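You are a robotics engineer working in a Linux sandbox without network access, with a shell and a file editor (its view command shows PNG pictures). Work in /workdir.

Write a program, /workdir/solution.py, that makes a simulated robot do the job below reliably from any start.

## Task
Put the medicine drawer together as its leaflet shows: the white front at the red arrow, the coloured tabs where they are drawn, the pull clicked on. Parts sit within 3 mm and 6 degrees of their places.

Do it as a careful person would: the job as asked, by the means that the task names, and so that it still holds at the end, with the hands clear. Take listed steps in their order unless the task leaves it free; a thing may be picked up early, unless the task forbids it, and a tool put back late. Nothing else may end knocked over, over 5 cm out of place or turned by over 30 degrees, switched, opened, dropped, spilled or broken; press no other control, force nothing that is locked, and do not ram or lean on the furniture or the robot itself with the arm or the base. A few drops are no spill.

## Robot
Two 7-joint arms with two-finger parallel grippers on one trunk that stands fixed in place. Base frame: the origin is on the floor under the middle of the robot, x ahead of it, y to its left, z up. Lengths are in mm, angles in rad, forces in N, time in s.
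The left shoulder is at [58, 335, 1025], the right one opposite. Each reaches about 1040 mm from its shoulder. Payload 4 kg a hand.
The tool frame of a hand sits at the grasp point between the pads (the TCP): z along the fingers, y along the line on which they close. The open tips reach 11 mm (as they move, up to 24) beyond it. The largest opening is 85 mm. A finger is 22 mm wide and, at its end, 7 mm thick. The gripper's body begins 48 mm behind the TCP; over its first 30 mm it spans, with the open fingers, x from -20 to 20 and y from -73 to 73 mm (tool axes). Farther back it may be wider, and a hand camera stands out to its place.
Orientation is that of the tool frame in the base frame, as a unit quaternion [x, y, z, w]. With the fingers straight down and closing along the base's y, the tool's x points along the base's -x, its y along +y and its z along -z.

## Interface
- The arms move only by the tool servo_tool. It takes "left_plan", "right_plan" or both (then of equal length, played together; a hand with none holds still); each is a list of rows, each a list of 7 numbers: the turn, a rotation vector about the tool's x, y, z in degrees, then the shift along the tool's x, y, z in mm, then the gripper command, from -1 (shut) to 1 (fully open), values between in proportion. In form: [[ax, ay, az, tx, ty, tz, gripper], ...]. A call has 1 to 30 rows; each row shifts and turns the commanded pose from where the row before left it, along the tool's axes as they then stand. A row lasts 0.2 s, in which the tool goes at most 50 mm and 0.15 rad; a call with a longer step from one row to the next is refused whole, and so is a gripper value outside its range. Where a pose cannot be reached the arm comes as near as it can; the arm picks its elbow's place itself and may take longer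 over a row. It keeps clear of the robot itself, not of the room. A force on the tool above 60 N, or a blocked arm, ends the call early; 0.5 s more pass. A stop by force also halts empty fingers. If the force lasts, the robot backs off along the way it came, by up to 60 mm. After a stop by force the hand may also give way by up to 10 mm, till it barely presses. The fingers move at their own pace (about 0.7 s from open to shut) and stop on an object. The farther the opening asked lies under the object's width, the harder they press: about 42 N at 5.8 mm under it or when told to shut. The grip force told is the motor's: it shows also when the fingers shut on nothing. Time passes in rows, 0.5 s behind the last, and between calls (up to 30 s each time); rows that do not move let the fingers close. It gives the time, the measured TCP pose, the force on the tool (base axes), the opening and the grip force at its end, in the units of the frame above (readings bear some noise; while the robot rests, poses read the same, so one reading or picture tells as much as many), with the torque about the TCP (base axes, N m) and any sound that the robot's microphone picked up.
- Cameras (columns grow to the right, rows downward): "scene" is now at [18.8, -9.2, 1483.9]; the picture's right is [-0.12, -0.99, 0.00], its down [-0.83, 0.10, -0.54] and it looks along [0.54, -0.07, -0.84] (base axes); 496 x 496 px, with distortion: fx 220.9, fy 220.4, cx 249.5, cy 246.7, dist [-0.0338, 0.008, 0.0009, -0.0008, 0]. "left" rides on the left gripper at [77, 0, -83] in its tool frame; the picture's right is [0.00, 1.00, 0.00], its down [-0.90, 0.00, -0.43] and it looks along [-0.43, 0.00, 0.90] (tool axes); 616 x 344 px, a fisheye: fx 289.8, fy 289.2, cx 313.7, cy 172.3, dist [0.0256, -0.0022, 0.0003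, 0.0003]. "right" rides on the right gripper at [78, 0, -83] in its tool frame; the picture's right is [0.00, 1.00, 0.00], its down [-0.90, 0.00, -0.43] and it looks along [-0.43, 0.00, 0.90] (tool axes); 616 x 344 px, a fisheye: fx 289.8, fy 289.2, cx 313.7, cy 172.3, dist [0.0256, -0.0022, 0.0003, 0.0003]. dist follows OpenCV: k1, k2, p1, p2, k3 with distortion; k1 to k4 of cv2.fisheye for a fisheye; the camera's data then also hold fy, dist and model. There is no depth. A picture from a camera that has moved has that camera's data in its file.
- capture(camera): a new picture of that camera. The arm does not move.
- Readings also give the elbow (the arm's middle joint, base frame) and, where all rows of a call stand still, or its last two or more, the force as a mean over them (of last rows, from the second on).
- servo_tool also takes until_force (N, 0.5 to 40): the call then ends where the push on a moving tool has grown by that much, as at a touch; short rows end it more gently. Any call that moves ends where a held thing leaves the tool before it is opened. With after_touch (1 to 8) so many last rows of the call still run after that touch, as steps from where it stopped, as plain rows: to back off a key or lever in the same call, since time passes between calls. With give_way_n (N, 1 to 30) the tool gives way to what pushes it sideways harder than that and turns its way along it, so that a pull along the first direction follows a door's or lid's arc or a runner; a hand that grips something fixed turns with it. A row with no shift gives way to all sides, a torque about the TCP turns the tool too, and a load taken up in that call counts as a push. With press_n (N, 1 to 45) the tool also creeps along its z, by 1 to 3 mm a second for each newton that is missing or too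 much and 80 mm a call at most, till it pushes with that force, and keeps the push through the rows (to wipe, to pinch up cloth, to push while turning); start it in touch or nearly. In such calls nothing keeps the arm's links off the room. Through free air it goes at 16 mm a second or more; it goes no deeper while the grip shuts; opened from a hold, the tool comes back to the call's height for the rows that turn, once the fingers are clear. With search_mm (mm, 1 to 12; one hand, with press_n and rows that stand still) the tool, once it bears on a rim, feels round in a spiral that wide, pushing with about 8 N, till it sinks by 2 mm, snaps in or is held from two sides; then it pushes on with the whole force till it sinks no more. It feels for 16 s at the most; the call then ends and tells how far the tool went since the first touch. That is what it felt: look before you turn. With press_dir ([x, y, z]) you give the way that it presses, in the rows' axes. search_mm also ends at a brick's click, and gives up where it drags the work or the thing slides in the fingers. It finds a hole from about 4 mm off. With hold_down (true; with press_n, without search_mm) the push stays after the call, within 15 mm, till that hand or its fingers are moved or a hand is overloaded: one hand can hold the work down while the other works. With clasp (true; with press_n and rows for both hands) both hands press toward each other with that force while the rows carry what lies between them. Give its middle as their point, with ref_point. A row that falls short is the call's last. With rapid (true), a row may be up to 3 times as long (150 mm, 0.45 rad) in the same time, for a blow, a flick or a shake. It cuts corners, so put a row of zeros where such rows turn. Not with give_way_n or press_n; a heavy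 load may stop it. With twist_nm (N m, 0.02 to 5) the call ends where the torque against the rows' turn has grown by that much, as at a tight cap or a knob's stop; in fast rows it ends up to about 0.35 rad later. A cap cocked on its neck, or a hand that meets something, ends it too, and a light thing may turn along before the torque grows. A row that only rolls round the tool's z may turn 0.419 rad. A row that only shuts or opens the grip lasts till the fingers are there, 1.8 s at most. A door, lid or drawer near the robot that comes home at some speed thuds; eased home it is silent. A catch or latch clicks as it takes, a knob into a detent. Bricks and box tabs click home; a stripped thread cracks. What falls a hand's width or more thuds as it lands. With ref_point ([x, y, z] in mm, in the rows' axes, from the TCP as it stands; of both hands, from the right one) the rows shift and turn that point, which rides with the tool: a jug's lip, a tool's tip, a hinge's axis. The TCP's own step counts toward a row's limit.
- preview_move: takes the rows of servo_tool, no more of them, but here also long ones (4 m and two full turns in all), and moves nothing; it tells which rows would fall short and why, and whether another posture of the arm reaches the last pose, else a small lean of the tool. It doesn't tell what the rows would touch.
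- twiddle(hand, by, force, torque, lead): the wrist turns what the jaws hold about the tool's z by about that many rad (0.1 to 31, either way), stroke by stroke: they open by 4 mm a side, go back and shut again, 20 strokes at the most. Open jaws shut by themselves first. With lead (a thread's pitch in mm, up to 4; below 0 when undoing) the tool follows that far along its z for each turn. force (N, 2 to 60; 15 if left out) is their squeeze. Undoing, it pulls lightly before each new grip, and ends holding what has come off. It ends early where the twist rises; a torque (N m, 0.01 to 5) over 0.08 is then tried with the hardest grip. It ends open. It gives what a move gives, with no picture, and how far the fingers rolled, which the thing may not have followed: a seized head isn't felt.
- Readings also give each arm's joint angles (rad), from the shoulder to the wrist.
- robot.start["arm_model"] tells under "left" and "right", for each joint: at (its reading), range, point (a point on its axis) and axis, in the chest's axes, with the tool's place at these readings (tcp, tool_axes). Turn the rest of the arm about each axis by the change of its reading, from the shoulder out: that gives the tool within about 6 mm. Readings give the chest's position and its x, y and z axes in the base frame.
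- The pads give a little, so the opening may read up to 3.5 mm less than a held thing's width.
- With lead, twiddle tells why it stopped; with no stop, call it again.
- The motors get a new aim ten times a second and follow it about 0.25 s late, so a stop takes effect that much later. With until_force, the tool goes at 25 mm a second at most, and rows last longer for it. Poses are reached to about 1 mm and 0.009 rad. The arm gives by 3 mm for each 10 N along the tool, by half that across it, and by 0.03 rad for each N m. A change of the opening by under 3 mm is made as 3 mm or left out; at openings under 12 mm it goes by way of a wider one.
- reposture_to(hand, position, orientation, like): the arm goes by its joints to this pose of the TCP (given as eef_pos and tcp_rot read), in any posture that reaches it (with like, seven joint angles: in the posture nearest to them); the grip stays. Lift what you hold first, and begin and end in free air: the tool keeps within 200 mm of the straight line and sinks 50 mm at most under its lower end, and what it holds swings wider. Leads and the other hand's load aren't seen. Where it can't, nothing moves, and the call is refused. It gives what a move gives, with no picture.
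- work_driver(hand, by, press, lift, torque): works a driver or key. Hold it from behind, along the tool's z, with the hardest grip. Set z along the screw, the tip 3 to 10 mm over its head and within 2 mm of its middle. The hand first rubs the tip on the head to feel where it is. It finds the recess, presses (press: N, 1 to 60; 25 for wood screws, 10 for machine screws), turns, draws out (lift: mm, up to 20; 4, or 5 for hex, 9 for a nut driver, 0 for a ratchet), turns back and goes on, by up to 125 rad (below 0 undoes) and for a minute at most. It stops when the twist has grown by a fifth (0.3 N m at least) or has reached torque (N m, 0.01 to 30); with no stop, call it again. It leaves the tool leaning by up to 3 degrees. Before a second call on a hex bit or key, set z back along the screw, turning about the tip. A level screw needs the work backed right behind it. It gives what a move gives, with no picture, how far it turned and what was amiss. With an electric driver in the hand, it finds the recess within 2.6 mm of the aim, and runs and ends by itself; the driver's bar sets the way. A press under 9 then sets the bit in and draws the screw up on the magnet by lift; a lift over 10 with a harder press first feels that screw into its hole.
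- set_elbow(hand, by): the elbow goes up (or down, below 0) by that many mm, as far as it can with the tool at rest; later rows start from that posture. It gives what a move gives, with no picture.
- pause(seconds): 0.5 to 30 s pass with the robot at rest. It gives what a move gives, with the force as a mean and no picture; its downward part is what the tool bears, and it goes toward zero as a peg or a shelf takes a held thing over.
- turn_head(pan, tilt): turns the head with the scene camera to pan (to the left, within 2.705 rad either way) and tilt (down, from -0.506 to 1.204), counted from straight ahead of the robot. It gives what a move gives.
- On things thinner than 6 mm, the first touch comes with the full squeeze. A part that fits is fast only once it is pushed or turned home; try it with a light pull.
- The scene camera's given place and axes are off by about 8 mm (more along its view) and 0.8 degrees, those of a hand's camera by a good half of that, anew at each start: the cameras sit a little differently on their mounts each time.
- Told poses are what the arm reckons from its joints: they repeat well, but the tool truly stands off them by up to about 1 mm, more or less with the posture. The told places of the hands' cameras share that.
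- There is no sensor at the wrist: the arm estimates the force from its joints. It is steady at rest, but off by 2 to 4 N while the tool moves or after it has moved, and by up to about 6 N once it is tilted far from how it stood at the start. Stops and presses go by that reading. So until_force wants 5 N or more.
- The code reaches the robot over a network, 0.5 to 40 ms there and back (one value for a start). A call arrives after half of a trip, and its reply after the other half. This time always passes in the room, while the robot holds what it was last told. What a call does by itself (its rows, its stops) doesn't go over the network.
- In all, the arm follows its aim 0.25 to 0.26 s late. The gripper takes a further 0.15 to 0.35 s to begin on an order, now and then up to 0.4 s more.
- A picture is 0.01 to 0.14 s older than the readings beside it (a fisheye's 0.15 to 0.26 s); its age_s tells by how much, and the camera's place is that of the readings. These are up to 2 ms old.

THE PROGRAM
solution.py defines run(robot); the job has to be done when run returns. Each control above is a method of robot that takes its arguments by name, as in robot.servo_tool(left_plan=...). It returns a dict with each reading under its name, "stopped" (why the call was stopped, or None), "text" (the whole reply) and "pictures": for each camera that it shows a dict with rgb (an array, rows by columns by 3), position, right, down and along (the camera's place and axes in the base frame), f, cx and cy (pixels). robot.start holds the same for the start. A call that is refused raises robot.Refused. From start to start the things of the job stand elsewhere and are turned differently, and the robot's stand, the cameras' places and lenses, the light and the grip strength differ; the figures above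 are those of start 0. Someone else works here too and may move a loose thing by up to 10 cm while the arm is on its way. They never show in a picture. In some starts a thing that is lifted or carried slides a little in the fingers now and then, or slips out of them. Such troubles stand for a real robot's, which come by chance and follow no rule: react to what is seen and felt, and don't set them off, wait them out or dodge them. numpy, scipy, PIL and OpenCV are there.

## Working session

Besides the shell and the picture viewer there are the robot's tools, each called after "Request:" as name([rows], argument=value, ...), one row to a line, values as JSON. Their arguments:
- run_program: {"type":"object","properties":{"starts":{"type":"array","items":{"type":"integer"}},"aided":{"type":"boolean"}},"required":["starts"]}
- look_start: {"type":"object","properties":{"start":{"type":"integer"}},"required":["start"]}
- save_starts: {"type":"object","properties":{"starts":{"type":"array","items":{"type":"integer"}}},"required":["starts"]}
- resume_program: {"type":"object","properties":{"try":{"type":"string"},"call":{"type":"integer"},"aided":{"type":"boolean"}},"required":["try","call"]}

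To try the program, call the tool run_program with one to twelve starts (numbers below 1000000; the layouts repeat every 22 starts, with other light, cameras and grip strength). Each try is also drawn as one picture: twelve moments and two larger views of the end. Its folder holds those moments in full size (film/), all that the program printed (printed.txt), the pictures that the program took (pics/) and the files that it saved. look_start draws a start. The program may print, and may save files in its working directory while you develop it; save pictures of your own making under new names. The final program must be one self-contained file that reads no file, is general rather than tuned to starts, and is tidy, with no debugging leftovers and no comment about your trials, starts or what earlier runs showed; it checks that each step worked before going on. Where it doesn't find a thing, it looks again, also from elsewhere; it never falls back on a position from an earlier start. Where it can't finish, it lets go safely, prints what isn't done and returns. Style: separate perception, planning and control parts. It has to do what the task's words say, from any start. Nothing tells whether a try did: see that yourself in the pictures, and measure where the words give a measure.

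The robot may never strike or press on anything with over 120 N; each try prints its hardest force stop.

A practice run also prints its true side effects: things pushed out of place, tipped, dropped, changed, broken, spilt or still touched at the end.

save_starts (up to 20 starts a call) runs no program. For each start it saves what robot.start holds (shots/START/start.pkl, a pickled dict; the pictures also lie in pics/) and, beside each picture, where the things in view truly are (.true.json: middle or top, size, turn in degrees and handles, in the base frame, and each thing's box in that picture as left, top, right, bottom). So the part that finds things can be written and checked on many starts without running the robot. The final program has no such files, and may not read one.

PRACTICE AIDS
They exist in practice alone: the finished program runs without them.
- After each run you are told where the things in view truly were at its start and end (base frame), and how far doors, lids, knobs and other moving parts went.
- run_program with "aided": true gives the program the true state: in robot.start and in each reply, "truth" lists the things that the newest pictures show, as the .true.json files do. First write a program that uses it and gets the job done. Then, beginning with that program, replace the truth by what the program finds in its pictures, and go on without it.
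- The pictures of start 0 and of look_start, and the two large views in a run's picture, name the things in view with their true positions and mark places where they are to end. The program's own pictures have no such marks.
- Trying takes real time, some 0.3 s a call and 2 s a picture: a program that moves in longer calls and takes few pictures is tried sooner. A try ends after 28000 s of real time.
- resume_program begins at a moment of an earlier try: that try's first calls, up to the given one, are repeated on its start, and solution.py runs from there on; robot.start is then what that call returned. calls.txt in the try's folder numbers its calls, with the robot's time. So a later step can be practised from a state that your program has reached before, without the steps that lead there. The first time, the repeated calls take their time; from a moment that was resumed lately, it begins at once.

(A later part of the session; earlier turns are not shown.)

View /workdir/runs/002_start1/pics/000_scene.png

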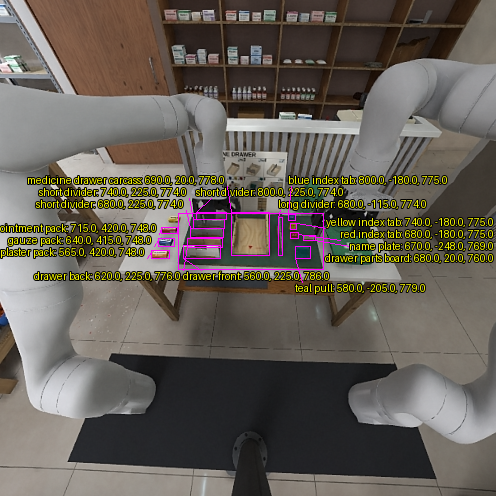

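View /workdir/runs/002_start1/pics/000_left.png

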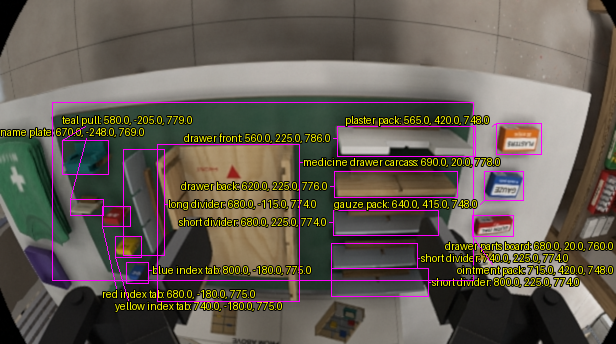

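```bash
cd /workdir; python3 -c "
import json,glob,pickle
for s in range(20):
    seen={}
    for c in ['scene','left','right']:
        d=json.load(open(f'shots/{s}/pics/000_{c}.true.json'))
        for t in d['things']:
            seen[(t['name'],tuple(t['centre']))]=t
    st=pickle.load(open(f'shots/{s}/start.pkl','rb'))
    print('---',s, st['head pan, tilt'], st['left_eef_pos'], st['right_eef_pos'], st['chest position'])
    for k in sorted(seen):
        t=seen[k]
        if s<4 or 'pack' not in t['name']: print('  ',{a:b for a,b in t.items() if a!='box'}.values())
" | sed 's/dict_values//' | head -330
```

```text
--- 0 [-0.124, 1.0] [443.4, 608.7, 1047.8] [417.0, -193.7, 1093.8] [0.1, 0.1, 1024.9]
   (['blue index tab', [800.0, -180.0, 775.0], [30.0, 11.0, 32.0], -90.0, 0, [759.0, 791.0]])
   (['drawer back', [620.0, 225.0, 776.0], [147.0, 8.0, 50.0], 90.0, 0, [751.0, 801.0]])
   (['drawer front', [560.0, 225.0, 786.0], [147.0, 8.0, 70.0], -90.0, 0, [751.0, 821.0]])
   (['gauze pack', [640.0, 415.0, 748.0], [56.0, 36.0, 17.0], -94.0, 0, [740.0, 757.0]])
   (['long divider', [680.0, -115.0, 774.0], [197.0, 4.0, 46.0], 0.0, 0, [751.0, 797.0]])
   (['name plate', [670.0, -248.0, 769.0], [50.0, 2.0, 36.0], -90.0, 0, [751.0, 787.0]])
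   (['ointment pack', [715.0, 420.0, 748.0], [70.0, 24.0, 17.0], -88.0, 0, [740.0, 757.0]])
   (['plaster pack', [565.0, 420.0, 748.0], [66.0, 34.0, 17.0], -87.0, 0, [740.0, 757.0]])
   (['red index tab', [680.0, -180.0, 775.0], [30.0, 11.0, 32.0], -90.0, 0, [759.0, 791.0]])
   (['short divider', [680.0, 225.0, 774.0], [147.0, 4.0, 46.0], -90.0, 0, [751.0, 797.0]])
   (['short divider', [740.0, 225.0, 774.0], [147.0, 4.0, 46.0], -90.0, 0, [751.0, 797.0]])
   (['short divider', [800.0, 225.0, 774.0], [147.0, 4.0, 46.0], -90.0, 0, [751.0, 797.0]])
   (['teal pull', [580.0, -205.0, 779.0], [62.0, 35.0, 40.0], -90.0, 3, [758.0, 799.0]])
   (['yellow index tab', [740.0, -180.0, 775.0], [30.0, 11.0, 32.0], -90.0, 0, [759.0, 791.0]])
--- 1 [0.035, 0.892] [529.2, 124.4, 1007.3] [409.8, -209.1, 1086.3] [0.1, -0.1, 1024.7]
   (['blue index tab', [800.0, -180.0, 775.0], [30.0, 11.0, 32.0], -90.0, 0, [759.0, 791.0]])
   (['drawer back', [620.0, 225.0, 776.0], [147.0, 8.0, 50.0], 90.0, 0, [751.0, 801.0]])
   (['drawer front', [560.0, 225.0, 786.0], [147.0, 8.0, 70.0], -90.0, 0, [751.0, 821.0]])
   (['drawer parts board', [680.0, 20.0, 760.0], [620.0, 320.0, 41.0], -90.0, 0, [740.0, 781.0]])
   (['gauze pack', [640.0, 415.0, 748.0], [56.0, 36.0, 17.0], -94.0, 0, [740.0, 757.0]])
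   (['long divider', [680.0, -115.0, 774.0], [197.0, 4.0, 46.0], 0.0, 0, [751.0, 797.0]])
   (['medicine drawer carcass', [690.0, 20.0, 778.0], [158.0, 224.0, 55.0], -90.0, 0, [751.0, 806.0]])
   (['name plate', [670.0, -248.0, 769.0], [50.0, 2.0, 36.0], -90.0, 0, [751.0, 787.0]])
   (['ointment pack', [715.0, 420.0, 748.0], [70.0, 24.0, 17.0], -88.0, 0, [740.0, 757.0]])
   (['plaster pack', [565.0, 420.0, 748.0], [66.0, 34.0, 17.0], -87.0, 0, [740.0, 757.0]])
   (['red index tab', [680.0, -180.0, 775.0], [30.0, 11.0, 32.0], -90.0, 0, [759.0, 791.0]])
   (['short divider', [680.0, 225.0, 774.0], [147.0, 4.0, 46.0], -90.0, 0, [751.0, 797.0]])
   (['short divider', [740.0, 225.0, 774.0], [147.0, 4.0, 46.0], -90.0, 0, [751.0, 797.0]])
   (['short divider', [800.0, 225.0, 774.0], [147.0, 4.0, 46.0], -90.0, 0, [751.0, 797.0]])
   (['teal pull', [580.0, -205.0, 779.0], [62.0, 35.0, 40.0], -90.0, 3, [758.0, 799.0]])
   (['yellow index tab', [740.0, -180.0, 775.0], [30.0, 11.0, 32.0], -90.0, 0, [759.0, 791.0]])
--- 2 [0.014, 0.859] [531.4, 113.5, 1007.6] [485.0, -245.6, 1065.6] [0.2, 0.0, 1024.8]
   (['blue index tab', [800.0, -180.0, 775.0], [30.0, 11.0, 32.0], -90.0, 0, [759.0, 791.0]])
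   (['drawer back', [620.0, 225.0, 776.0], [147.0, 8.0, 50.0], 90.0, 0, [751.0, 801.0]])
   (['drawer front', [560.0, 225.0, 786.0], [147.0, 8.0, 70.0], -90.0, 0, [751.0, 821.0]])
   (['drawer parts board', [680.0, 20.0, 760.0], [620.0, 320.0, 41.0], -90.0, 0, [740.0, 781.0]])
   (['folded green t-shirt', [660.0, -434.0, 750.0], [189.0, 229.0, 21.0], -91.0, 0, [738.0, 762.0]])
   (['folded green t-shirt', [661.0, -425.0, 771.0], [189.0, 229.0, 21.0], -89.0, 0, [761.0, 782.0]])
   (['long divider', [680.0, -115.0, 774.0], [197.0, 4.0, 46.0], 0.0, 0, [751.0, 797.0]])
   (['medicine drawer carcass', [690.0, 20.0, 778.0], [158.0, 224.0, 55.0], -90.0, 0, [751.0, 806.0]])
   (['name plate', [670.0, -248.0, 769.0], [50.0, 2.0, 36.0], -90.0, 0, [751.0, 787.0]])
   (['plaster pack', [565.0, 420.0, 748.0], [66.0, 34.0, 17.0], -87.0, 0, [740.0, 757.0]])
   (['red index tab', [680.0, -180.0, 775.0], [30.0, 11.0, 32.0], -90.0, 0, [759.0, 791.0]])
   (['short divider', [680.0, 225.0, 774.0], [147.0, 4.0, 46.0], -90.0, 0, [751.0, 797.0]])
   (['short divider', [740.0, 225.0, 774.0], [147.0, 4.0, 46.0], -90.0, 0, [751.0, 797.0]])
   (['short divider', [800.0, 225.0, 774.0], [147.0, 4.0, 46.0], -90.0, 0, [751.0, 797.0]])
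   (['teal pull', [580.0, -205.0, 779.0], [62.0, 35.0, 40.0], -90.0, 3, [758.0, 799.0]])
   (['yellow index tab', [740.0, -180.0, 775.0], [30.0, 11.0, 32.0], -90.0, 0, [759.0, 791.0]])
--- 3 [0.098, 0.862] [452.2, 83.5, 1063.6] [440.0, -319.3, 1065.6] [0.1, 0.1, 1024.7]
   (['blue index tab', [800.0, -180.0, 775.0], [30.0, 11.0, 32.0], -90.0, 0, [759.0, 791.0]])
   (['drawer back', [620.0, 225.0, 776.0], [147.0, 8.0, 50.0], 90.0, 0, [751.0, 801.0]])
   (['drawer front', [560.0, 225.0, 786.0], [147.0, 8.0, 70.0], -90.0, 0, [751.0, 821.0]])
   (['drawer parts board', [680.0, 20.0, 760.0], [620.0, 320.0, 41.0], -90.0, 0, [740.0, 781.0]])
   (['folded green t-shirt', [660.0, -434.0, 750.0], [189.0, 229.0, 21.0], -91.0, 0, [738.0, 762.0]])
   (['folded green t-shirt', [661.0, -425.0, 771.0], [189.0, 229.0, 21.0], -89.0, 0, [761.0, 782.0]])
   (['long divider', [680.0, -115.0, 774.0], [197.0, 4.0, 46.0], 0.0, 0, [751.0, 797.0]])
   (['medicine drawer carcass', [690.0, 20.0, 778.0], [158.0, 224.0, 55.0], -90.0, 0, [751.0, 806.0]])
   (['name plate', [670.0, -248.0, 769.0], [50.0, 2.0, 36.0], -90.0, 0, [751.0, 787.0]])
   (['red index tab', [680.0, -180.0, 775.0], [30.0, 11.0, 32.0], -90.0, 0, [759.0, 791.0]])
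   (['short divider', [680.0, 225.0, 774.0], [147.0, 4.0, 46.0], -90.0, 0, [751.0, 797.0]])
   (['short divider', [740.0, 225.0, 774.0], [147.0, 4.0, 46.0], -90.0, 0, [751.0, 797.0]])
   (['short divider', [800.0, 225.0, 774.0], [147.0, 4.0, 46.0], -90.0, 0, [751.0, 797.0]])
   (['teal pull', [580.0, -205.0, 779.0], [62.0, 35.0, 40.0], -90.0, 3, [758.0, 799.0]])
   (['yellow index tab', [740.0, -180.0, 775.0], [30.0, 11.0, 32.0], -90.0, 0, [759.0, 791.0]])
--- 4 [0.052, 0.759] [516.5, 168.8, 1024.5] [551.5, -388.6, 1020.6] [-0.1, -0.1, 1024.8]
   (['blue index tab', [800.0, -180.0, 775.0], [30.0, 11.0, 32.0], -90.0, 0, [759.0, 791.0]])
   (['drawer back', [620.0, 225.0, 776.0], [147.0, 8.0, 50.0], 90.0, 0, [751.0, 801.0]])
   (['drawer front', [560.0, 225.0, 786.0], [147.0, 8.0, 70.0], -90.0, 0, [751.0, 821.0]])
   (['drawer parts board', [680.0, 20.0, 760.0], [620.0, 320.0, 41.0], -90.0, 0, [740.0, 781.0]])
   (['folded green t-shirt', [660.0, -434.0, 750.0], [189.0, 229.0, 21.0], -91.0, 0, [738.0, 762.0]])
   (['folded green t-shirt', [661.0, -425.0, 771.0], [189.0, 229.0, 21.0], -89.0, 0, [761.0, 782.0]])
   (['long divider', [680.0, -115.0, 774.0], [197.0, 4.0, 46.0], 0.0, 0, [751.0, 797.0]])
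   (['medicine drawer carcass', [690.0, 20.0, 778.0], [158.0, 224.0, 55.0], -90.0, 0, [751.0, 806.0]])
   (['name plate', [670.0, -248.0, 769.0], [50.0, 2.0, 36.0], -90.0, 0, [751.0, 787.0]])
   (['red index tab', [680.0, -180.0, 775.0], [30.0, 11.0, 32.0], -90.0, 0, [759.0, 791.0]])
   (['short divider', [680.0, 225.0, 774.0], [147.0, 4.0, 46.0], -90.0, 0, [751.0, 797.0]])
   (['short divider', [740.0, 225.0, 774.0], [147.0, 4.0, 46.0], -90.0, 0, [751.0, 797.0]])
   (['short divider', [800.0, 225.0, 774.0], [147.0, 4.0, 46.0], -90.0, 0, [751.0, 797.0]])
   (['teal pull', [549.0, -202.0, 771.0], [62.0, 35.0, 40.0], -46.0, 0, [751.0, 791.0]])
   (['yellow index tab', [740.0, -180.0, 775.0], [30.0, 11.0, 32.0], -90.0, 0, [759.0, 791.0]])
--- 5 [0.155, 0.881] [444.1, 119.4, 1098.0] [500.7, -211.9, 1058.0] [-0.1, 0.0, 1024.8]
   (['blue index tab', [800.0, -130.0, 775.0], [30.0, 11.0, 32.0], -90.0, 0, [759.0, 791.0]])
   (['drawer back', [620.0, 275.0, 776.0], [147.0, 8.0, 50.0], 90.0, 0, [751.0, 801.0]])
   (['drawer front', [560.0, 275.0, 786.0], [147.0, 8.0, 70.0], -90.0, 0, [751.0, 821.0]])
   (['drawer parts board', [680.0, 70.0, 760.0], [620.0, 320.0, 41.0], -90.0, 0, [740.0, 781.0]])
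   (['folded green t-shirt', [660.0, -384.0, 750.0], [189.0, 229.0, 21.0], -91.0, 0, [738.0, 762.0]])
   (['folded green t-shirt', [661.0, -375.0, 771.0], [189.0, 229.0, 21.0], -89.0, 0, [761.0, 782.0]])
   (['long divider', [680.0, -65.0, 774.0], [197.0, 4.0, 46.0], 0.0, 0, [751.0, 797.0]])
   (['medicine drawer carcass', [690.0, 70.0, 778.0], [158.0, 224.0, 55.0], -90.0, 0, [751.0, 806.0]])
   (['name plate', [670.0, -198.0, 769.0], [50.0, 2.0, 36.0], -90.0, 0, [751.0, 787.0]])
   (['red index tab', [680.0, -130.0, 775.0], [30.0, 11.0, 32.0], -90.0, 0, [759.0, 791.0]])
   (['short divider', [680.0, 275.0, 774.0], [147.0, 4.0, 46.0], -90.0, 0, [751.0, 797.0]])
   (['short divider', [740.0, 275.0, 774.0], [147.0, 4.0, 46.0], -90.0, 0, [751.0, 797.0]])
   (['short divider', [800.0, 275.0, 774.0], [147.0, 4.0, 46.0], -90.0, 0, [751.0, 797.0]])
   (['teal pull', [561.0, -173.0, 771.0], [62.0, 35.0, 40.0], -67.0, 0, [751.0, 791.0]])
   (['yellow index tab', [740.0, -130.0, 775.0], [30.0, 11.0, 32.0], -90.0, 0, [759.0, 791.0]])
--- 6 [0.024, 0.852] [440.1, 132.9, 1072.3] [477.5, -259.5, 1032.5] [-0.1, 0.2, 1024.8]
   (['blue index tab', [800.0, -230.0, 775.0], [30.0, 11.0, 32.0], -90.0, 0, [759.0, 791.0]])
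   (['drawer back', [620.0, 175.0, 776.0], [147.0, 8.0, 50.0], 90.0, 0, [751.0, 801.0]])
   (['drawer front', [560.0, 175.0, 786.0], [147.0, 8.0, 70.0], -90.0, 0, [751.0, 821.0]])
   (['drawer parts board', [680.0, -30.0, 760.0], [620.0, 320.0, 41.0], -90.0, 0, [740.0, 781.0]])
   (['folded green t-shirt', [660.0, -484.0, 750.0], [189.0, 229.0, 21.0], -91.0, 0, [738.0, 762.0]])
   (['folded green t-shirt', [661.0, -475.0, 771.0], [189.0, 229.0, 21.0], -89.0, 0, [761.0, 782.0]])
   (['long divider', [680.0, -165.0, 774.0], [197.0, 4.0, 46.0], 0.0, 0, [751.0, 797.0]])
   (['medicine drawer carcass', [690.0, -30.0, 778.0], [158.0, 224.0, 55.0], -90.0, 0, [751.0, 806.0]])
   (['name plate', [670.0, -298.0, 769.0], [50.0, 2.0, 36.0], -90.0, 0, [751.0, 787.0]])
   (['red index tab', [680.0, -230.0, 775.0], [30.0, 11.0, 32.0], -90.0, 0, [759.0, 791.0]])
   (['short divider', [680.0, 175.0, 774.0], [147.0, 4.0, 46.0], -90.0, 0, [751.0, 797.0]])
   (['short divider', [740.0, 175.0, 774.0], [147.0, 4.0, 46.0], -90.0, 0, [751.0, 797.0]])
   (['short divider', [800.0, 175.0, 774.0], [147.0, 4.0, 46.0], -90.0, 0, [751.0, 797.0]])
   (['teal pull', [576.0, -217.0, 775.0], [62.0, 35.0, 40.0], -117.0, 17, [751.0, 800.0]])
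   (['yellow index tab', [740.0, -230.0, 775.0], [30.0, 11.0, 32.0], -90.0, 0, [759.0, 791.0]])
--- 7 [-0.108, 0.974] [515.9, 169.7, 1019.4] [479.7, -255.0, 1019.3] [-0.1, 0.0, 1025.0]
   (['blue index tab', [800.0, -180.0, 775.0], [30.0, 11.0, 32.0], -90.0, 0, [759.0, 791.0]])
   (['drawer back', [620.0, 225.0, 776.0], [147.0, 8.0, 50.0], 90.0, 0, [751.0, 801.0]])
   (['drawer front', [560.0, 225.0, 786.0], [147.0, 8.0, 70.0], -90.0, 0, [751.0, 821.0]])
   (['drawer parts board', [680.0, 20.0, 760.0], [620.0, 320.0, 41.0], -90.0, 0, [740.0, 781.0]])
   (['folded green t-shirt', [660.0, -434.0, 750.0], [189.0, 229.0, 21.0], -91.0, 0, [738.0, 762.0]])
   (['folded green t-shirt', [661.0, -425.0, 771.0], [189.0, 229.0, 21.0], -89.0, 0, [761.0, 782.0]])
   (['long divider', [680.0, -115.0, 774.0], [197.0, 4.0, 46.0], 0.0, 0, [751.0, 797.0]])
   (['medicine drawer carcass', [690.0, 20.0, 778.0], [158.0, 224.0, 55.0], -90.0, 0, [751.0, 806.0]])
   (['name plate', [670.0, -248.0, 769.0], [50.0, 2.0, 36.0], -90.0, 0, [751.0, 787.0]])
   (['red index tab', [680.0, -180.0, 775.0], [30.0, 11.0, 32.0], -90.0, 0, [759.0, 791.0]])
   (['short divider', [680.0, 225.0, 774.0], [147.0, 4.0, 46.0], -90.0, 0, [751.0, 797.0]])
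   (['short divider', [740.0, 225.0, 774.0], [147.0, 4.0, 46.0], -90.0, 0, [751.0, 797.0]])
   (['short divider', [800.0, 225.0, 774.0], [147.0, 4.0, 46.0], -90.0, 0, [751.0, 797.0]])
   (['teal pull', [580.0, -205.0, 779.0], [62.0, 35.0, 40.0], -90.0, 3, [758.0, 799.0]])
   (['yellow index tab', [740.0, -180.0, 775.0], [30.0, 11.0, 32.0], -90.0, 0, [759.0, 791.0]])
--- 8 [0.052, 0.885] [446.3, 110.5, 1103.4] [471.5, -270.5, 1044.5] [0.1, -0.1, 1024.8]
   (['blue index tab', [800.0, -180.0, 775.0], [30.0, 11.0, 32.0], -90.0, 0, [759.0, 791.0]])
   (['drawer back', [620.0, 225.0, 776.0], [147.0, 8.0, 50.0], 90.0, 0, [751.0, 801.0]])
   (['drawer front', [560.0, 225.0, 786.0], [147.0, 8.0, 70.0], -90.0, 0, [751.0, 821.0]])
   (['drawer parts board', [680.0, 20.0, 760.0], [620.0, 320.0, 41.0], -90.0, 0, [740.0, 781.0]])
   (['folded green t-shirt', [660.0, -434.0, 750.0], [189.0, 229.0, 21.0], -91.0, 0, [738.0, 762.0]])
   (['folded green t-shirt', [661.0, -425.0, 771.0], [189.0, 229.0, 21.0], -89.0, 0, [761.0, 782.0]])
   (['long divider', [680.0, -115.0, 774.0], [197.0, 4.0, 46.0], 0.0, 0, [751.0, 797.0]])
   (['medicine drawer carcass', [690.0, 20.0, 778.0], [158.0, 224.0, 55.0], -90.0, 0, [751.0, 806.0]])
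   (['name plate', [670.0, -248.0, 769.0], [50.0, 2.0, 36.0], -90.0, 0, [751.0, 787.0]])
   (['red index tab', [680.0, -180.0, 775.0], [30.0, 11.0, 32.0], -90.0, 0, [759.0, 791.0]])
   (['short divider', [680.0, 225.0, 774.0], [147.0, 4.0, 46.0], -90.0, 0, [751.0, 797.0]])
   (['short divider', [740.0, 225.0, 774.0], [147.0, 4.0, 46.0], -90.0, 0, [751.0, 797.0]])
   (['short divider', [800.0, 225.0, 774.0], [147.0, 4.0, 46.0], -90.0, 0, [751.0, 797.0]])
   (['teal pull', [580.0, -205.0, 779.0], [62.0, 35.0, 40.0], -90.0, 3, [758.0, 799.0]])
   (['yellow index tab', [740.0, -180.0, 775.0], [30.0, 11.0, 32.0], -90.0, 0, [759.0, 791.0]])
--- 9 [0.162, 0.867] [493.3, 227.4, 1045.3] [490.6, -232.6, 1001.9] [-0.0, 0.1, 1024.8]
   (['blue index tab', [800.0, -130.0, 775.0], [30.0, 11.0, 32.0], -90.0, 0, [759.0, 791.0]])
   (['drawer back', [620.0, 275.0, 776.0], [147.0, 8.0, 50.0], 90.0, 0, [751.0, 801.0]])
   (['drawer front', [560.0, 275.0, 786.0], [147.0, 8.0, 70.0], -90.0, 0, [751.0, 821.0]])
   (['drawer parts board', [680.0, 70.0, 760.0], [620.0, 320.0, 41.0], -90.0, 0, [740.0, 781.0]])
   (['folded green t-shirt', [660.0, -384.0, 750.0], [189.0, 229.0, 21.0], -91.0, 0, [738.0, 762.0]])
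   (['folded green t-shirt', [661.0, -375.0, 771.0], [189.0, 229.0, 21.0], -89.0, 0, [761.0, 782.0]])
   (['long divider', [680.0, -65.0, 774.0], [197.0, 4.0, 46.0], 0.0, 0, [751.0, 797.0]])
   (['medicine drawer carcass', [690.0, 70.0, 778.0], [158.0, 224.0, 55.0], -90.0, 0, [751.0, 806.0]])
   (['name plate', [670.0, -198.0, 769.0], [50.0, 2.0, 36.0], -90.0, 0, [751.0, 787.0]])
   (['red index tab', [680.0, -130.0, 775.0], [30.0, 11.0, 32.0], -90.0, 0, [759.0, 791.0]])
   (['short divider', [680.0, 275.0, 774.0], [147.0, 4.0, 46.0], -90.0, 0, [751.0, 797.0]])
   (['short divider', [740.0, 275.0, 774.0], [147.0, 4.0, 46.0], -90.0, 0, [751.0, 797.0]])
   (['short divider', [800.0, 275.0, 774.0], [147.0, 4.0, 46.0], -90.0, 0, [751.0, 797.0]])
   (['teal pull', [604.0, -115.0, 776.0], [62.0, 35.0, 40.0], 94.0, 16, [751.0, 800.0]])
   (['yellow index tab', [740.0, -130.0, 775.0], [30.0, 11.0, 32.0], -90.0, 0, [759.0, 791.0]])
--- 10 [0.178, 0.757] [443.2, 608.7, 1049.5] [493.7, -226.8, 1056.9] [0.1, 0.2, 1024.8]
   (['blue index tab', [800.0, -180.0, 775.0], [30.0, 11.0, 32.0], -90.0, 0, [759.0, 791.0]])
   (['drawer back', [620.0, 225.0, 776.0], [147.0, 8.0, 50.0], 90.0, 0, [751.0, 801.0]])
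   (['drawer front', [560.0, 225.0, 786.0], [147.0, 8.0, 70.0], -90.0, 0, [751.0, 821.0]])
   (['folded green t-shirt', [660.0, -434.0, 750.0], [189.0, 229.0, 21.0], -91.0, 0, [738.0, 762.0]])
   (['folded green t-shirt', [661.0, -425.0, 771.0], [189.0, 229.0, 21.0], -89.0, 0, [761.0, 782.0]])
   (['long divider', [680.0, -115.0, 774.0], [197.0, 4.0, 46.0], 0.0, 0, [751.0, 797.0]])
   (['medicine drawer carcass', [690.0, 20.0, 778.0], [158.0, 224.0, 55.0], -90.0, 0, [751.0, 806.0]])
   (['name plate', [670.0, -248.0, 769.0], [50.0, 2.0, 36.0], -90.0, 0, [751.0, 787.0]])
   (['red index tab', [680.0, -180.0, 775.0], [30.0, 11.0, 32.0], -90.0, 0, [759.0, 791.0]])
   (['short divider', [680.0, 225.0, 774.0], [147.0, 4.0, 46.0], -90.0, 0, [751.0, 797.0]])
   (['short divider', [740.0, 225.0, 774.0], [147.0, 4.0, 46.0], -90.0, 0, [751.0, 797.0]])
   (['short divider', [800.0, 225.0, 774.0], [147.0, 4.0, 46.0], -90.0, 0, [751.0, 797.0]])
   (['teal pull', [580.0, -205.0, 779.0], [62.0, 35.0, 40.0], -90.0, 3, [758.0, 799.0]])
   (['yellow index tab', [740.0, -180.0, 775.0], [30.0, 11.0, 32.0], -90.0, 0, [759.0, 791.0]])
--- 11 [0.089, 0.883] [529.8, 122.4, 1018.9] [470.3, -272.4, 1078.2] [-0.0, -0.0, 1024.9]
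   (['blue index tab', [800.0, -180.0, 775.0], [30.0, 11.0, 32.0], -90.0, 0, [759.0, 791.0]])
   (['drawer back', [620.0, 225.0, 776.0], [147.0, 8.0, 50.0], 90.0, 0, [751.0, 801.0]])
   (['drawer front', [560.0, 225.0, 786.0], [147.0, 8.0, 70.0], -90.0, 0, [751.0, 821.0]])
   (['drawer parts board', [680.0, 20.0, 760.0], [620.0, 320.0, 41.0], -90.0, 0, [740.0, 781.0]])
   (['folded green t-shirt', [660.0, -434.0, 750.0], [189.0, 229.0, 21.0], -91.0, 0, [738.0, 762.0]])
   (['folded green t-shirt', [661.0, -425.0, 771.0], [189.0, 229.0, 21.0], -89.0, 0, [761.0, 782.0]])
   (['long divider', [680.0, -115.0, 774.0], [197.0, 4.0, 46.0], 0.0, 0, [751.0, 797.0]])
   (['medicine drawer carcass', [690.0, 20.0, 778.0], [158.0, 224.0, 55.0], -90.0, 0, [751.0, 806.0]])
   (['name plate', [670.0, -248.0, 769.0], [50.0, 2.0, 36.0], -90.0, 0, [751.0, 787.0]])
   (['red index tab', [680.0, -180.0, 775.0], [30.0, 11.0, 32.0], -90.0, 0, [759.0, 791.0]])
   (['short divider', [680.0, 225.0, 774.0], [147.0, 4.0, 46.0], -90.0, 0, [751.0, 797.0]])
   (['short divider', [740.0, 225.0, 774.0], [147.0, 4.0, 46.0], -90.0, 0, [751.0, 797.0]])
   (['short divider', [800.0, 225.0, 774.0], [147.0, 4.0, 46.0], -90.0, 0, [751.0, 797.0]])
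   (['teal pull', [562.0, -169.0, 771.0], [62.0, 35.0, 40.0], 78.0, 0, [751.0, 791.0]])
   (['yellow index tab', [740.0, -180.0, 775.0], [30.0, 11.0, 32.0], -90.0, 0, [759.0, 791.0]])
--- 12 [-0.113, 0.759] [444.9, 115.7, 1095.0] [495.3, -321.5, 1002.4] [-0.1, 0.0, 1024.7]
   (['blue index tab', [800.0, -180.0, 775.0], [30.0, 11.0, 32.0], -90.0, 0, [759.0, 791.0]])
   (['drawer back', [620.0, 225.0, 776.0], [147.0, 8.0, 50.0], 90.0, 0, [751.0, 801.0]])
   (['drawer front', [560.0, 225.0, 786.0], [147.0, 8.0, 70.0], -90.0, 0, [751.0, 821.0]])
   (['drawer parts board', [680.0, 20.0, 760.0], [620.0, 320.0, 41.0], -90.0, 0, [740.0, 781.0]])
   (['folded green t-shirt', [660.0, -433.0, 750.0], [189.0, 229.0, 21.0], -91.0, 0, [738.0, 762.0]])
   (['folded green t-shirt', [661.0, -425.0, 771.0], [189.0, 229.0, 21.0], -89.0, 0, [761.0, 782.0]])
   (['long divider', [680.0, -115.0, 774.0], [197.0, 4.0, 46.0], 0.0, 0, [751.0, 797.0]])
   (['medicine drawer carcass', [690.0, 20.0, 778.0], [158.0, 224.0, 55.0], -90.0, 0, [751.0, 806.0]])
   (['name plate', [670.0, -248.0, 769.0], [50.0, 2.0, 36.0], -90.0, 0, [751.0, 787.0]])
   (['red index tab', [680.0, -180.0, 775.0], [30.0, 11.0, 32.0], -90.0, 0, [759.0, 791.0]])
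   (['short divider', [680.0, 225.0, 774.0], [147.0, 4.0, 46.0], -90.0, 0, [751.0, 797.0]])
   (['short divider', [740.0, 225.0, 774.0], [147.0, 4.0, 46.0], -90.0, 0, [751.0, 797.0]])
   (['short divider', [800.0, 225.0, 774.0], [147.0, 4.0, 46.0], -90.0, 0, [751.0, 797.0]])
   (['teal pull', [580.0, -205.0, 779.0], [62.0, 35.0, 40.0], -90.0, 3, [758.0, 799.0]])
   (['yellow index tab', [740.0, -180.0, 775.0], [30.0, 11.0, 32.0], -90.0, 0, [759.0, 791.0]])
--- 13 [-0.099, 0.686] [443.8, 608.8, 1068.2] [409.4, -209.1, 1103.6] [0.1, -0.1, 1024.6]
   (['blue index tab', [800.0, -180.0, 775.0], [30.0, 11.0, 32.0], -90.0, 0, [759.0, 791.0]])
   (['drawer back', [620.0, 225.0, 776.0], [147.0, 8.0, 50.0], 90.0, 0, [751.0, 801.0]])
   (['drawer front', [560.0, 225.0, 786.0], [147.0, 8.0, 70.0], -90.0, 0, [751.0, 821.0]])
   (['long divider', [680.0, -115.0, 774.0], [197.0, 4.0, 46.0], 0.0, 0, [751.0, 797.0]])
   (['name plate', [670.0, -248.0, 769.0], [50.0, 2.0, 36.0], -90.0, 0, [751.0, 787.0]])
   (['red index tab', [680.0, -180.0, 775.0], [30.0, 11.0, 32.0], -90.0, 0, [759.0, 791.0]])
   (['short divider', [680.0, 225.0, 774.0], [147.0, 4.0, 46.0], -90.0, 0, [751.0, 797.0]])
   (['short divider', [740.0, 225.0, 774.0], [147.0, 4.0, 46.0], -90.0, 0, [751.0, 797.0]])
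   (['short divider', [800.0, 225.0, 774.0], [147.0, 4.0, 46.0], -90.0, 0, [751.0, 797.0]])
   (['teal pull', [580.0, -205.0, 779.0], [62.0, 35.0, 40.0], -90.0, 3, [758.0, 799.0]])
   (['yellow index tab', [740.0, -180.0, 775.0], [30.0, 11.0, 32.0], -90.0, 0, [759.0, 791.0]])
--- 14 [-0.01, 0.838] [432.1, 155.6, 1095.3] [515.5, -354.5, 1039.3] [0.2, 0.0, 1024.8]
   (['blue index tab', [800.0, -180.0, 775.0], [30.0, 11.0, 32.0], -90.0, 0, [759.0, 791.0]])
   (['drawer back', [620.0, 225.0, 776.0], [147.0, 8.0, 50.0], 90.0, 0, [751.0, 801.0]])
   (['drawer front', [560.0, 225.0, 786.0], [147.0, 8.0, 70.0], -90.0, 0, [751.0, 821.0]])
   (['drawer parts board', [680.0, 20.0, 760.0], [620.0, 320.0, 41.0], -90.0, 0, [740.0, 781.0]])
   (['folded green t-shirt', [660.0, -434.0, 750.0], [189.0, 229.0, 21.0], -91.0, 0, [738.0, 762.0]])
   (['folded green t-shirt', [661.0, -425.0, 771.0], [189.0, 229.0, 21.0], -89.0, 0, [761.0, 782.0]])
   (['long divider', [680.0, -115.0, 774.0], [197.0, 4.0, 46.0], 0.0, 0, [751.0, 797.0]])
   (['medicine drawer carcass', [690.0, 20.0, 778.0], [158.0, 224.0, 55.0], -90.0, 0, [751.0, 806.0]])
   (['name plate', [670.0, -248.0, 769.0], [50.0, 2.0, 36.0], -90.0, 0, [751.0, 787.0]])
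   (['red index tab', [680.0, -180.0, 775.0], [30.0, 11.0, 32.0], -90.0, 0, [759.0, 791.0]])
   (['short divider', [680.0, 225.0, 774.0], [147.0, 4.0, 46.0], -90.0, 0, [751.0, 797.0]])
   (['short divider', [740.0, 225.0, 774.0], [147.0, 4.0, 46.0], -90.0, 0, [751.0, 797.0]])
   (['short divider', [800.0, 225.0, 774.0], [147.0, 4.0, 46.0], -90.0, 0, [751.0, 797.0]])
   (['teal pull', [563.0, -165.0, 771.0], [62.0, 35.0, 40.0], 82.0, 0, [751.0, 791.0]])
   (['yellow index tab', [740.0, -180.0, 775.0], [30.0, 11.0, 32.0], -90.0, 0, [759.0, 791.0]])
--- 15 [0.08, 0.667] [463.4, 580.1, 1063.6] [473.8, -266.4, 1066.0] [-0.2, 0.0, 1025.0]
   (['blue index tab', [800.0, -230.0, 775.0], [30.0, 11.0, 32.0], -90.0, 0, [759.0, 791.0]])
   (['drawer back', [620.0, 175.0, 776.0], [147.0, 8.0, 50.0], 90.0, 0, [751.0, 801.0]])
   (['drawer front', [560.0, 175.0, 786.0], [147.0, 8.0, 70.0], -90.0, 0, [751.0, 821.0]])
   (['folded green t-shirt', [660.0, -484.0, 750.0], [189.0, 229.0, 21.0], -91.0, 0, [738.0, 762.0]])
   (['folded green t-shirt', [661.0, -475.0, 771.0], [189.0, 229.0, 21.0], -89.0, 0, [761.0, 782.0]])
   (['long divider', [680.0, -165.0, 774.0], [197.0, 4.0, 46.0], 0.0, 0, [751.0, 797.0]])
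   (['medicine drawer carcass', [690.0, -30.0, 778.0], [158.0, 224.0, 55.0], -90.0, 0, [751.0, 806.0]])
   (['name plate', [670.0, -298.0, 769.0], [50.0, 2.0, 36.0], -90.0, 0, [751.0, 787.0]])
   (['red index tab', [680.0, -230.0, 775.0], [30.0, 11.0, 32.0], -90.0, 0, [759.0, 791.0]])
   (['short divider', [680.0, 175.0, 774.0], [147.0, 4.0, 46.0], -90.0, 0, [751.0, 797.0]])
   (['short divider', [740.0, 175.0, 774.0], [147.0, 4.0, 46.0], -90.0, 0, [751.0, 797.0]])
   (['short divider', [800.0, 175.0, 774.0], [147.0, 4.0, 46.0], -90.0, 0, [751.0, 797.0]])
   (['teal pull', [580.0, -255.0, 779.0], [62.0, 35.0, 40.0], -90.0, 3, [758.0, 799.0]])
   (['yellow index tab', [740.0, -230.0, 775.0], [30.0, 11.0, 32.0], -90.0, 0, [759.0, 791.0]])
--- 16 [-0.096, 1.023] [431.2, 159.5, 1080.5] [407.7, -212.6, 1085.9] [0.0, -0.1, 1025.1]
   (['blue index tab', [800.0, -180.0, 775.0], [30.0, 11.0, 32.0], -90.0, 0, [759.0, 791.0]])
   (['drawer back', [620.0, 225.0, 776.0], [147.0, 8.0, 50.0], 90.0, 0, [751.0, 801.0]])
   (['drawer front', [560.0, 225.0, 786.0], [147.0, 8.0, 70.0], -90.0, 0, [751.0, 821.0]])
   (['drawer parts board', [680.0, 20.0, 760.0], [620.0, 320.0, 41.0], -90.0, 0, [740.0, 781.0]])
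   (['long divider', [680.0, -115.0, 774.0], [197.0, 4.0, 46.0], 0.0, 0, [751.0, 797.0]])
   (['medicine drawer carcass', [690.0, 20.0, 778.0], [158.0, 224.0, 55.0], -90.0, 0, [751.0, 806.0]])
   (['name plate', [670.0, -248.0, 769.0], [50.0, 2.0, 36.0], -90.0, 0, [751.0, 787.0]])
   (['red index tab', [680.0, -180.0, 775.0], [30.0, 11.0, 32.0], -90.0, 0, [759.0, 791.0]])
   (['short divider', [680.0, 225.0, 774.0], [147.0, 4.0, 46.0], -90.0, 0, [751.0, 797.0]])
   (['short divider', [740.0, 225.0, 774.0], [147.0, 4.0, 46.0], -90.0, 0, [751.0, 797.0]])
   (['short divider', [800.0, 225.0, 774.0], [147.0, 4.0, 46.0], -90.0, 0, [751.0, 797.0]])
   (['teal pull', [580.0, -205.0, 779.0], [62.0, 35.0, 40.0], -90.0, 3, [758.0, 799.0]])
   (['yellow index tab', [740.0, -180.0, 775.0], [30.0, 11.0, 32.0], -90.0, 0, [759.0, 791.0]])
--- 17 [0.01, 0.691] [542.5, 25.1, 1086.0] [454.5, -298.2, 1034.9] [0.1, -0.0, 1024.8]
   (['blue index tab', [800.0, -280.0, 775.0], [30.0, 11.0, 32.0], -90.0, 0, [759.0, 791.0]])
   (['drawer back', [620.0, 125.0, 776.0], [147.0, 8.0, 50.0], 90.0, 0, [751.0, 801.0]])
   (['drawer front', [560.0, 125.0, 786.0], [147.0, 8.0, 70.0], -90.0, 0, [751.0, 821.0]])
   (['drawer parts board', [680.0, -80.0, 760.0], [620.0, 320.0, 41.0], -90.0, 0, [740.0, 781.0]])
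   (['folded green t-shirt', [660.0, -534.0, 750.0], [189.0, 229.0, 21.0], -91.0, 0, [738.0, 762.0]])
   (['folded green t-shirt', [661.0, -525.0, 771.0], [189.0, 229.0, 21.0], -89.0, 0, [761.0, 782.0]])
   (['long divider', [680.0, -215.0, 774.0], [197.0, 4.0, 46.0], 0.0, 0, [751.0, 797.0]])
   (['medicine drawer carcass', [690.0, -80.0, 778.0], [158.0, 224.0, 55.0], -90.0, 0, [751.0, 806.0]])
   (['name plate', [670.0, -348.0, 769.0], [50.0, 2.0, 36.0], -90.0, 0, [751.0, 787.0]])
   (['red index tab', [680.0, -280.0, 775.0], [30.0, 11.0, 32.0], -90.0, 0, [759.0, 791.0]])
   (['short divider', [680.0, 125.0, 774.0], [147.0, 4.0, 46.0], -90.0, 0, [751.0, 797.0]])
   (['short divider', [740.0, 125.0, 774.0], [147.0, 4.0, 46.0], -90.0, 0, [751.0, 797.0]])
   (['short divider', [800.0, 125.0, 774.0], [147.0, 4.0, 46.0], -90.0, 0, [751.0, 797.0]])
   (['teal pull', [565.0, -284.0, 776.0], [62.0, 35.0, 40.0], -121.0, 9, [751.0, 800.0]])
   (['yellow index tab', [740.0, -280.0, 775.0], [30.0, 11.0, 32.0], -90.0, 0, [759.0, 791.0]])
--- 18 [-0.07, 0.984] [441.9, 610.5, 1048.4] [458.4, -292.1, 1060.3] [0.2, -0.0, 1024.9]
   (['blue index tab', [800.0, -180.0, 775.0], [30.0, 11.0, 32.0], -90.0, 0, [759.0, 791.0]])
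   (['drawer back', [620.0, 225.0, 776.0], [147.0, 8.0, 50.0], 90.0, 0, [751.0, 801.0]])
   (['drawer front', [560.0, 225.0, 786.0], [147.0, 8.0, 70.0], -90.0, 0, [751.0, 821.0]])
   (['folded green t-shirt', [660.0, -434.0, 750.0], [189.0, 229.0, 21.0], -91.0, 0, [738.0, 762.0]])
   (['folded green t-shirt', [661.0, -425.0, 771.0], [189.0, 229.0, 21.0], -89.0, 0, [761.0, 782.0]])
   (['long divider', [680.0, -115.0, 774.0], [197.0, 4.0, 46.0], 0.0, 0, [751.0, 797.0]])
   (['name plate', [670.0, -248.0, 769.0], [50.0, 2.0, 36.0], -90.0, 0, [751.0, 787.0]])
   (['red index tab', [680.0, -180.0, 775.0], [30.0, 11.0, 32.0], -90.0, 0, [759.0, 791.0]])
   (['short divider', [680.0, 225.0, 774.0], [147.0, 4.0, 46.0], -90.0, 0, [751.0, 797.0]])
   (['short divider', [740.0, 225.0, 774.0], [147.0, 4.0, 46.0], -90.0, 0, [751.0, 797.0]])
   (['short divider', [800.0, 225.0, 774.0], [147.0, 4.0, 46.0], -90.0, 0, [751.0, 797.0]])
   (['teal pull', [574.0, -187.0, 775.0], [62.0, 35.0, 40.0], -87.0, 16, [751.0, 800.0]])
   (['yellow index tab', [740.0, -180.0, 775.0], [30.0, 11.0, 32.0], -90.0, 0, [759.0, 791.0]])
--- 19 [-0.023, 0.843] [533.8, 103.9, 1005.2] [478.7, -257.7, 1002.9] [0.0, 0.0, 1024.7]
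   (['blue index tab', [800.0, -180.0, 775.0], [30.0, 11.0, 32.0], -90.0, 0, [759.0, 791.0]])
   (['drawer back', [620.0, 225.0, 776.0], [147.0, 8.0, 50.0], 90.0, 0, [751.0, 801.0]])
   (['drawer front', [560.0, 225.0, 786.0], [147.0, 8.0, 70.0], -90.0, 0, [751.0, 821.0]])
   (['drawer parts board', [680.0, 20.0, 760.0], [620.0, 320.0, 41.0], -90.0, 0, [740.0, 781.0]])
   (['folded green t-shirt', [660.0, -434.0, 750.0], [189.0, 229.0, 21.0], -91.0, 0, [738.0, 762.0]])
   (['folded green t-shirt', [661.0, -425.0, 771.0], [189.0, 229.0, 21.0], -89.0, 0, [761.0, 782.0]])
   (['long divider', [680.0, -115.0, 774.0], [197.0, 4.0, 46.0], 0.0, 0, [751.0, 797.0]])
   (['medicine drawer carcass', [690.0, 20.0, 778.0], [158.0, 224.0, 55.0], -90.0, 0, [751.0, 806.0]])
   (['name plate', [670.0, -248.0, 769.0], [50.0, 2.0, 36.0], -90.0, 0, [751.0, 787.0]])
   (['red index tab', [680.0, -180.0, 775.0], [30.0, 11.0, 32.0], -90.0, 0, [759.0, 791.0]])
   (['short divider', [680.0, 225.0, 774.0], [147.0, 4.0, 46.0], -90.0, 0, [751.0, 797.0]])
   (['short divider', [740.0, 225.0, 774.0], [147.0, 4.0, 46.0], -90.0, 0, [751.0, 797.0]])
   (['short divider', [800.0, 225.0, 774.0], [147.0, 4.0, 46.0], -90.0, 0, [751.0, 797.0]])
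   (['teal pull', [552.0, -167.0, 771.0], [62.0, 35.0, 40.0], -143.0, 0, [751.0, 791.0]])
   (['yellow index tab', [740.0, -180.0, 775.0], [30.0, 11.0, 32.0], -90.0, 0, [759.0, 791.0]])
```

```bash
cd /workdir; python3 -c "
import cv2,numpy as np
ims=[]
for s in range(20):
    im=cv2.imread(f'shots/{s}/pics/000_scene.png')
    im=im[100:330,80:420]
    ims.append(im)
rows=[np.hstack(ims[i:i+4]) for i in range(0,20,4)]
cv2.imwrite('pics/all.png',np.vstack(rows))
"
```

```text
(no output)
```

View /workdir/pics/all.png

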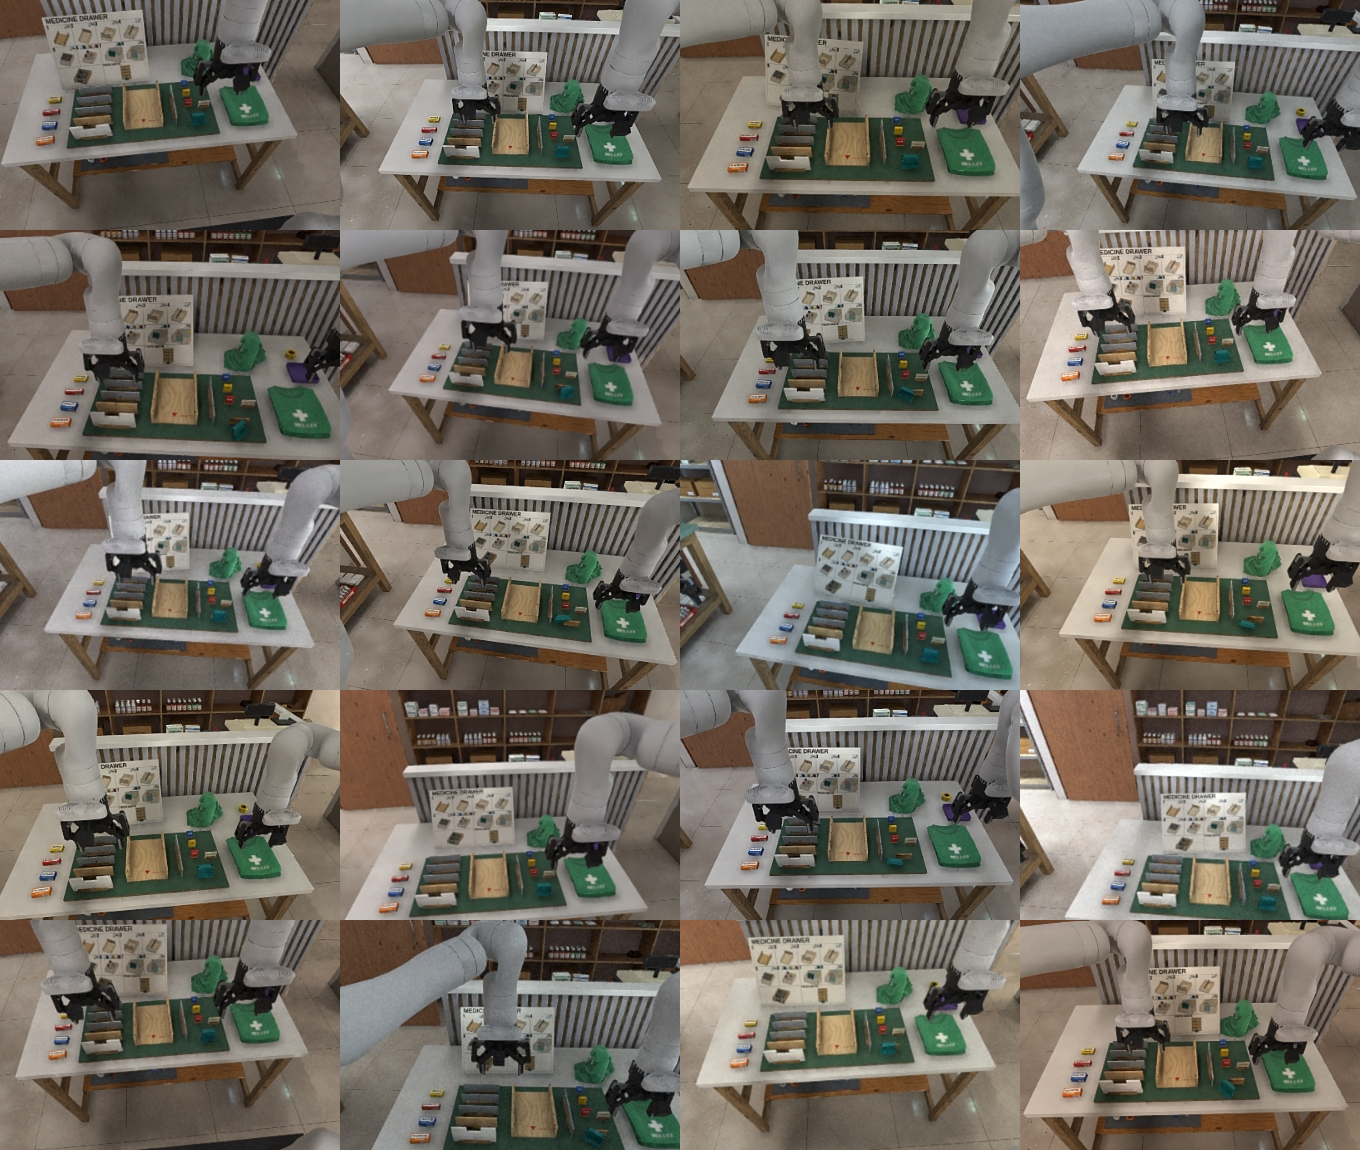

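```bash
mkdir -p /workdir/dev; cd /workdir; cat > dev/base.py <<'EOF'
import numpy as np, cv2, pickle
from scipy.spatial.transform import Rotation as Rot

class Cam:
    def __init__(s, p):
        s.rgb = p.get('rgb'); s.pos=np.array(p['position'],float)
        R=np.array([p['right'],p['down'],p['along']],float).T
        u,_,vt=np.linalg.svd(R); s.R=u@vt
        s.fx=p['f']; s.fy=p.get('fy',p['f']); s.cx=p['cx']; s.cy=p['cy']
        s.dist=np.array(p['dist'],float); s.fish=p.get('model')=='fisheye'
    def project(s,P):
        P=np.asarray(P,float); q=(P-s.pos)@s.R
        x,y,z=q[...,0],q[...,1],q[...,2]
        if s.fish:
            r=np.hypot(x,y); t=np.arctan2(r,z); k=s.dist; t2=t*t
            td=t*(1+t2*(k[0]+t2*(k[1]+t2*(k[2]+t2*k[3]))))
            sc=td/np.maximum(r,1e-9); a,b=x*sc,y*sc
        else:
            a,b=x/z,y/z; k1,k2,p1,p2,k3=s.dist; r2=a*a+b*b
            g=1+r2*(k1+r2*(k2+r2*k3))
            a,b=a*g+2*p1*a*b+p2*(r2+2*a*a), b*g+p1*(r2+2*b*b)+2*p2*a*b
        return np.stack([a*s.fx+s.cx,b*s.fy+s.cy],-1)
    def rays(s,uv):
        uv=np.asarray(uv,float); a=(uv[...,0]-s.cx)/s.fx; b=(uv[...,1]-s.cy)/s.fy
        if s.fish:
            td=np.hypot(a,b); t=td.copy(); k=s.dist
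            for _ in range(8):
                t2=t*t; t=td/(1+t2*(k[0]+t2*(k[1]+t2*(k[2]+t2*k[3]))))
            sc=np.sin(t)/np.maximum(td,1e-9); d=np.stack([a*sc,b*sc,np.cos(t)],-1)
        else:
            k1,k2,p1,p2,k3=s.dist; x,y=a.copy(),b.copy()
            for _ in range(12):
                r2=x*x+y*y; g=1+r2*(k1+r2*(k2+r2*k3))
                x,y=(a-2*p1*x*y-p2*(r2+2*x*x))/g,(b-p1*(r2+2*y*y)-2*p2*x*y)/g
            d=np.stack([x,y,np.ones_like(x)],-1); d/=np.linalg.norm(d,axis=-1,keepdims=True)
        return d@s.R.T
    def on_z(s,uv,z):
        d=s.rays(uv); return s.pos+d*((z-s.pos[2])/d[...,2])[...,None]
    def on_plane(s,uv,p0,n):
        d=s.rays(uv); n=np.asarray(n,float); return s.pos+d*(((np.asarray(p0)-s.pos)@n)/(d@n))[...,None]
    def warp(s,origin,ex,ey,w,h):
        "picture of the plane origin + i*ex + j*ey"
        i,j=np.meshgrid(np.arange(w),np.arange(h))
        P=np.asarray(origin,float)+i[...,None]*np.asarray(ex,float)+j[...,None]*np.asarray(ey,float)
        uv=s.project(P).astype(np.float32)
        return cv2.remap(s.rgb,uv[...,0],uv[...,1],cv2.INTER_CUBIC)

DOWN=Rot.from_quat([0,1,0,0])
def down(yaw=0,pitch=0):
    "fingers down, turned about base z by yaw; pitch>0 swings the fingers to the far side (away from the camera)"
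    return Rot.from_euler('z',yaw,degrees=True)*Rot.from_euler('y',-pitch,degrees=True)*DOWN

class Arm:
    def __init__(s,robot,side):
        s.robot=robot; s.side=side; s.grip=1.0; s.read(robot.start); s.cp=s.p.copy(); s.cR=s.R
    def read(s,r):
        s.r=r; s.p=np.array(r[s.side+'_eef_pos'],float); s.R=Rot.from_quat(r[s.side+'_tcp_rot'])
        s.F=np.array(r[s.side+'_ft_force'],float); s.M=np.array(r[s.side+'_moment'],float); s.w=r[s.side+'_width']
    def rows(s,p,R,step=40,ang=0.13,grip=None,frm=None):
        p0,R0=frm or (s.p,s.R)
        p=np.asarray(p,float); rv=(R0.inv()*R).as_rotvec()
        n=int(max(1,np.ceil(np.linalg.norm(p-p0)/step),np.ceil(np.linalg.norm(rv)/ang)))
        out=[]; g=s.grip if grip is None else grip
        for i in range(n):
            Ri=R0*Rot.from_rotvec(rv*i/n)
            out.append(list(np.degrees(rv/n))+list(Ri.inv().apply((p-p0)/n))+[g])
        return [[float(v) for v in r] for r in out]
    def servo(s,rows,**k):
        for i in range(0,len(rows),30):
            r=s.robot.servo_tool(**{s.side+'_plan':rows[i:i+30]},**k); s.read(r)
            if r['stopped']: break
        s.grip=rows[-1][6]
        return r
    def move(s,p,R=None,step=40,grip=None,**k):
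        return s.servo(s.rows(p,s.R if R is None else R,step=step,grip=grip),**k)
    def open(s,w):
        return s.servo([[0,0,0,0,0,0,w/42.5-1]])
    def look(s):
        return s.robot.capture(camera=s.side)['pictures'][s.side]
    def aim(s,target,dist,yaw=0,elev=90):
        "put the camera dist from target, looking down by elev degrees, heading yaw"
        R=down(yaw,(90-elev)-25.5)
        along=R.apply([-0.431,0,0.902])
        cam=np.asarray(target,float)-along*dist
        return cam-R.apply([77.5,0,-83]),R
EOF
python3 -c "
import sys; sys.path.insert(0,'dev')
from base import *
d=pickle.load(open('shots/0/start.pkl','rb'))
c=Cam(d['pictures']['scene'])
print(c.on_z([[130,178],[229,168]],740))
for x in [900,950,1000,1050]: print(c.on_plane([[122,117],[221,110]],[x,0,0],[1,0,0]))
im=cv2.resize(d['pictures']['scene']['rgb'][100:270,80:380,::-1],None,fx=4,fy=4,interpolation=cv2.INTER_CUBIC)
cv2.imwrite('pics/a.png',im)
print(down(0,20).apply([0,0,1]))
"
```

```text
[[981.99672478 483.07870036 740.        ]
 [993.82982989 -22.39516424 740.        ]]
[[ 900.          351.57116163 1074.73104049]
 [ 900.          -11.22503833 1074.50679781]]
[[ 950.          372.04160884 1051.51446313]
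 [ 950.          -11.33994064 1051.27749673]]
[[1000.          392.51205605 1028.29788576]
 [1000.          -11.45484295 1028.04819566]]
[[1050.          412.98250326 1005.08130839]
 [1050.          -11.56974526 1004.81889458]]
[ 0.34202014  0.         -0.93969262]
```

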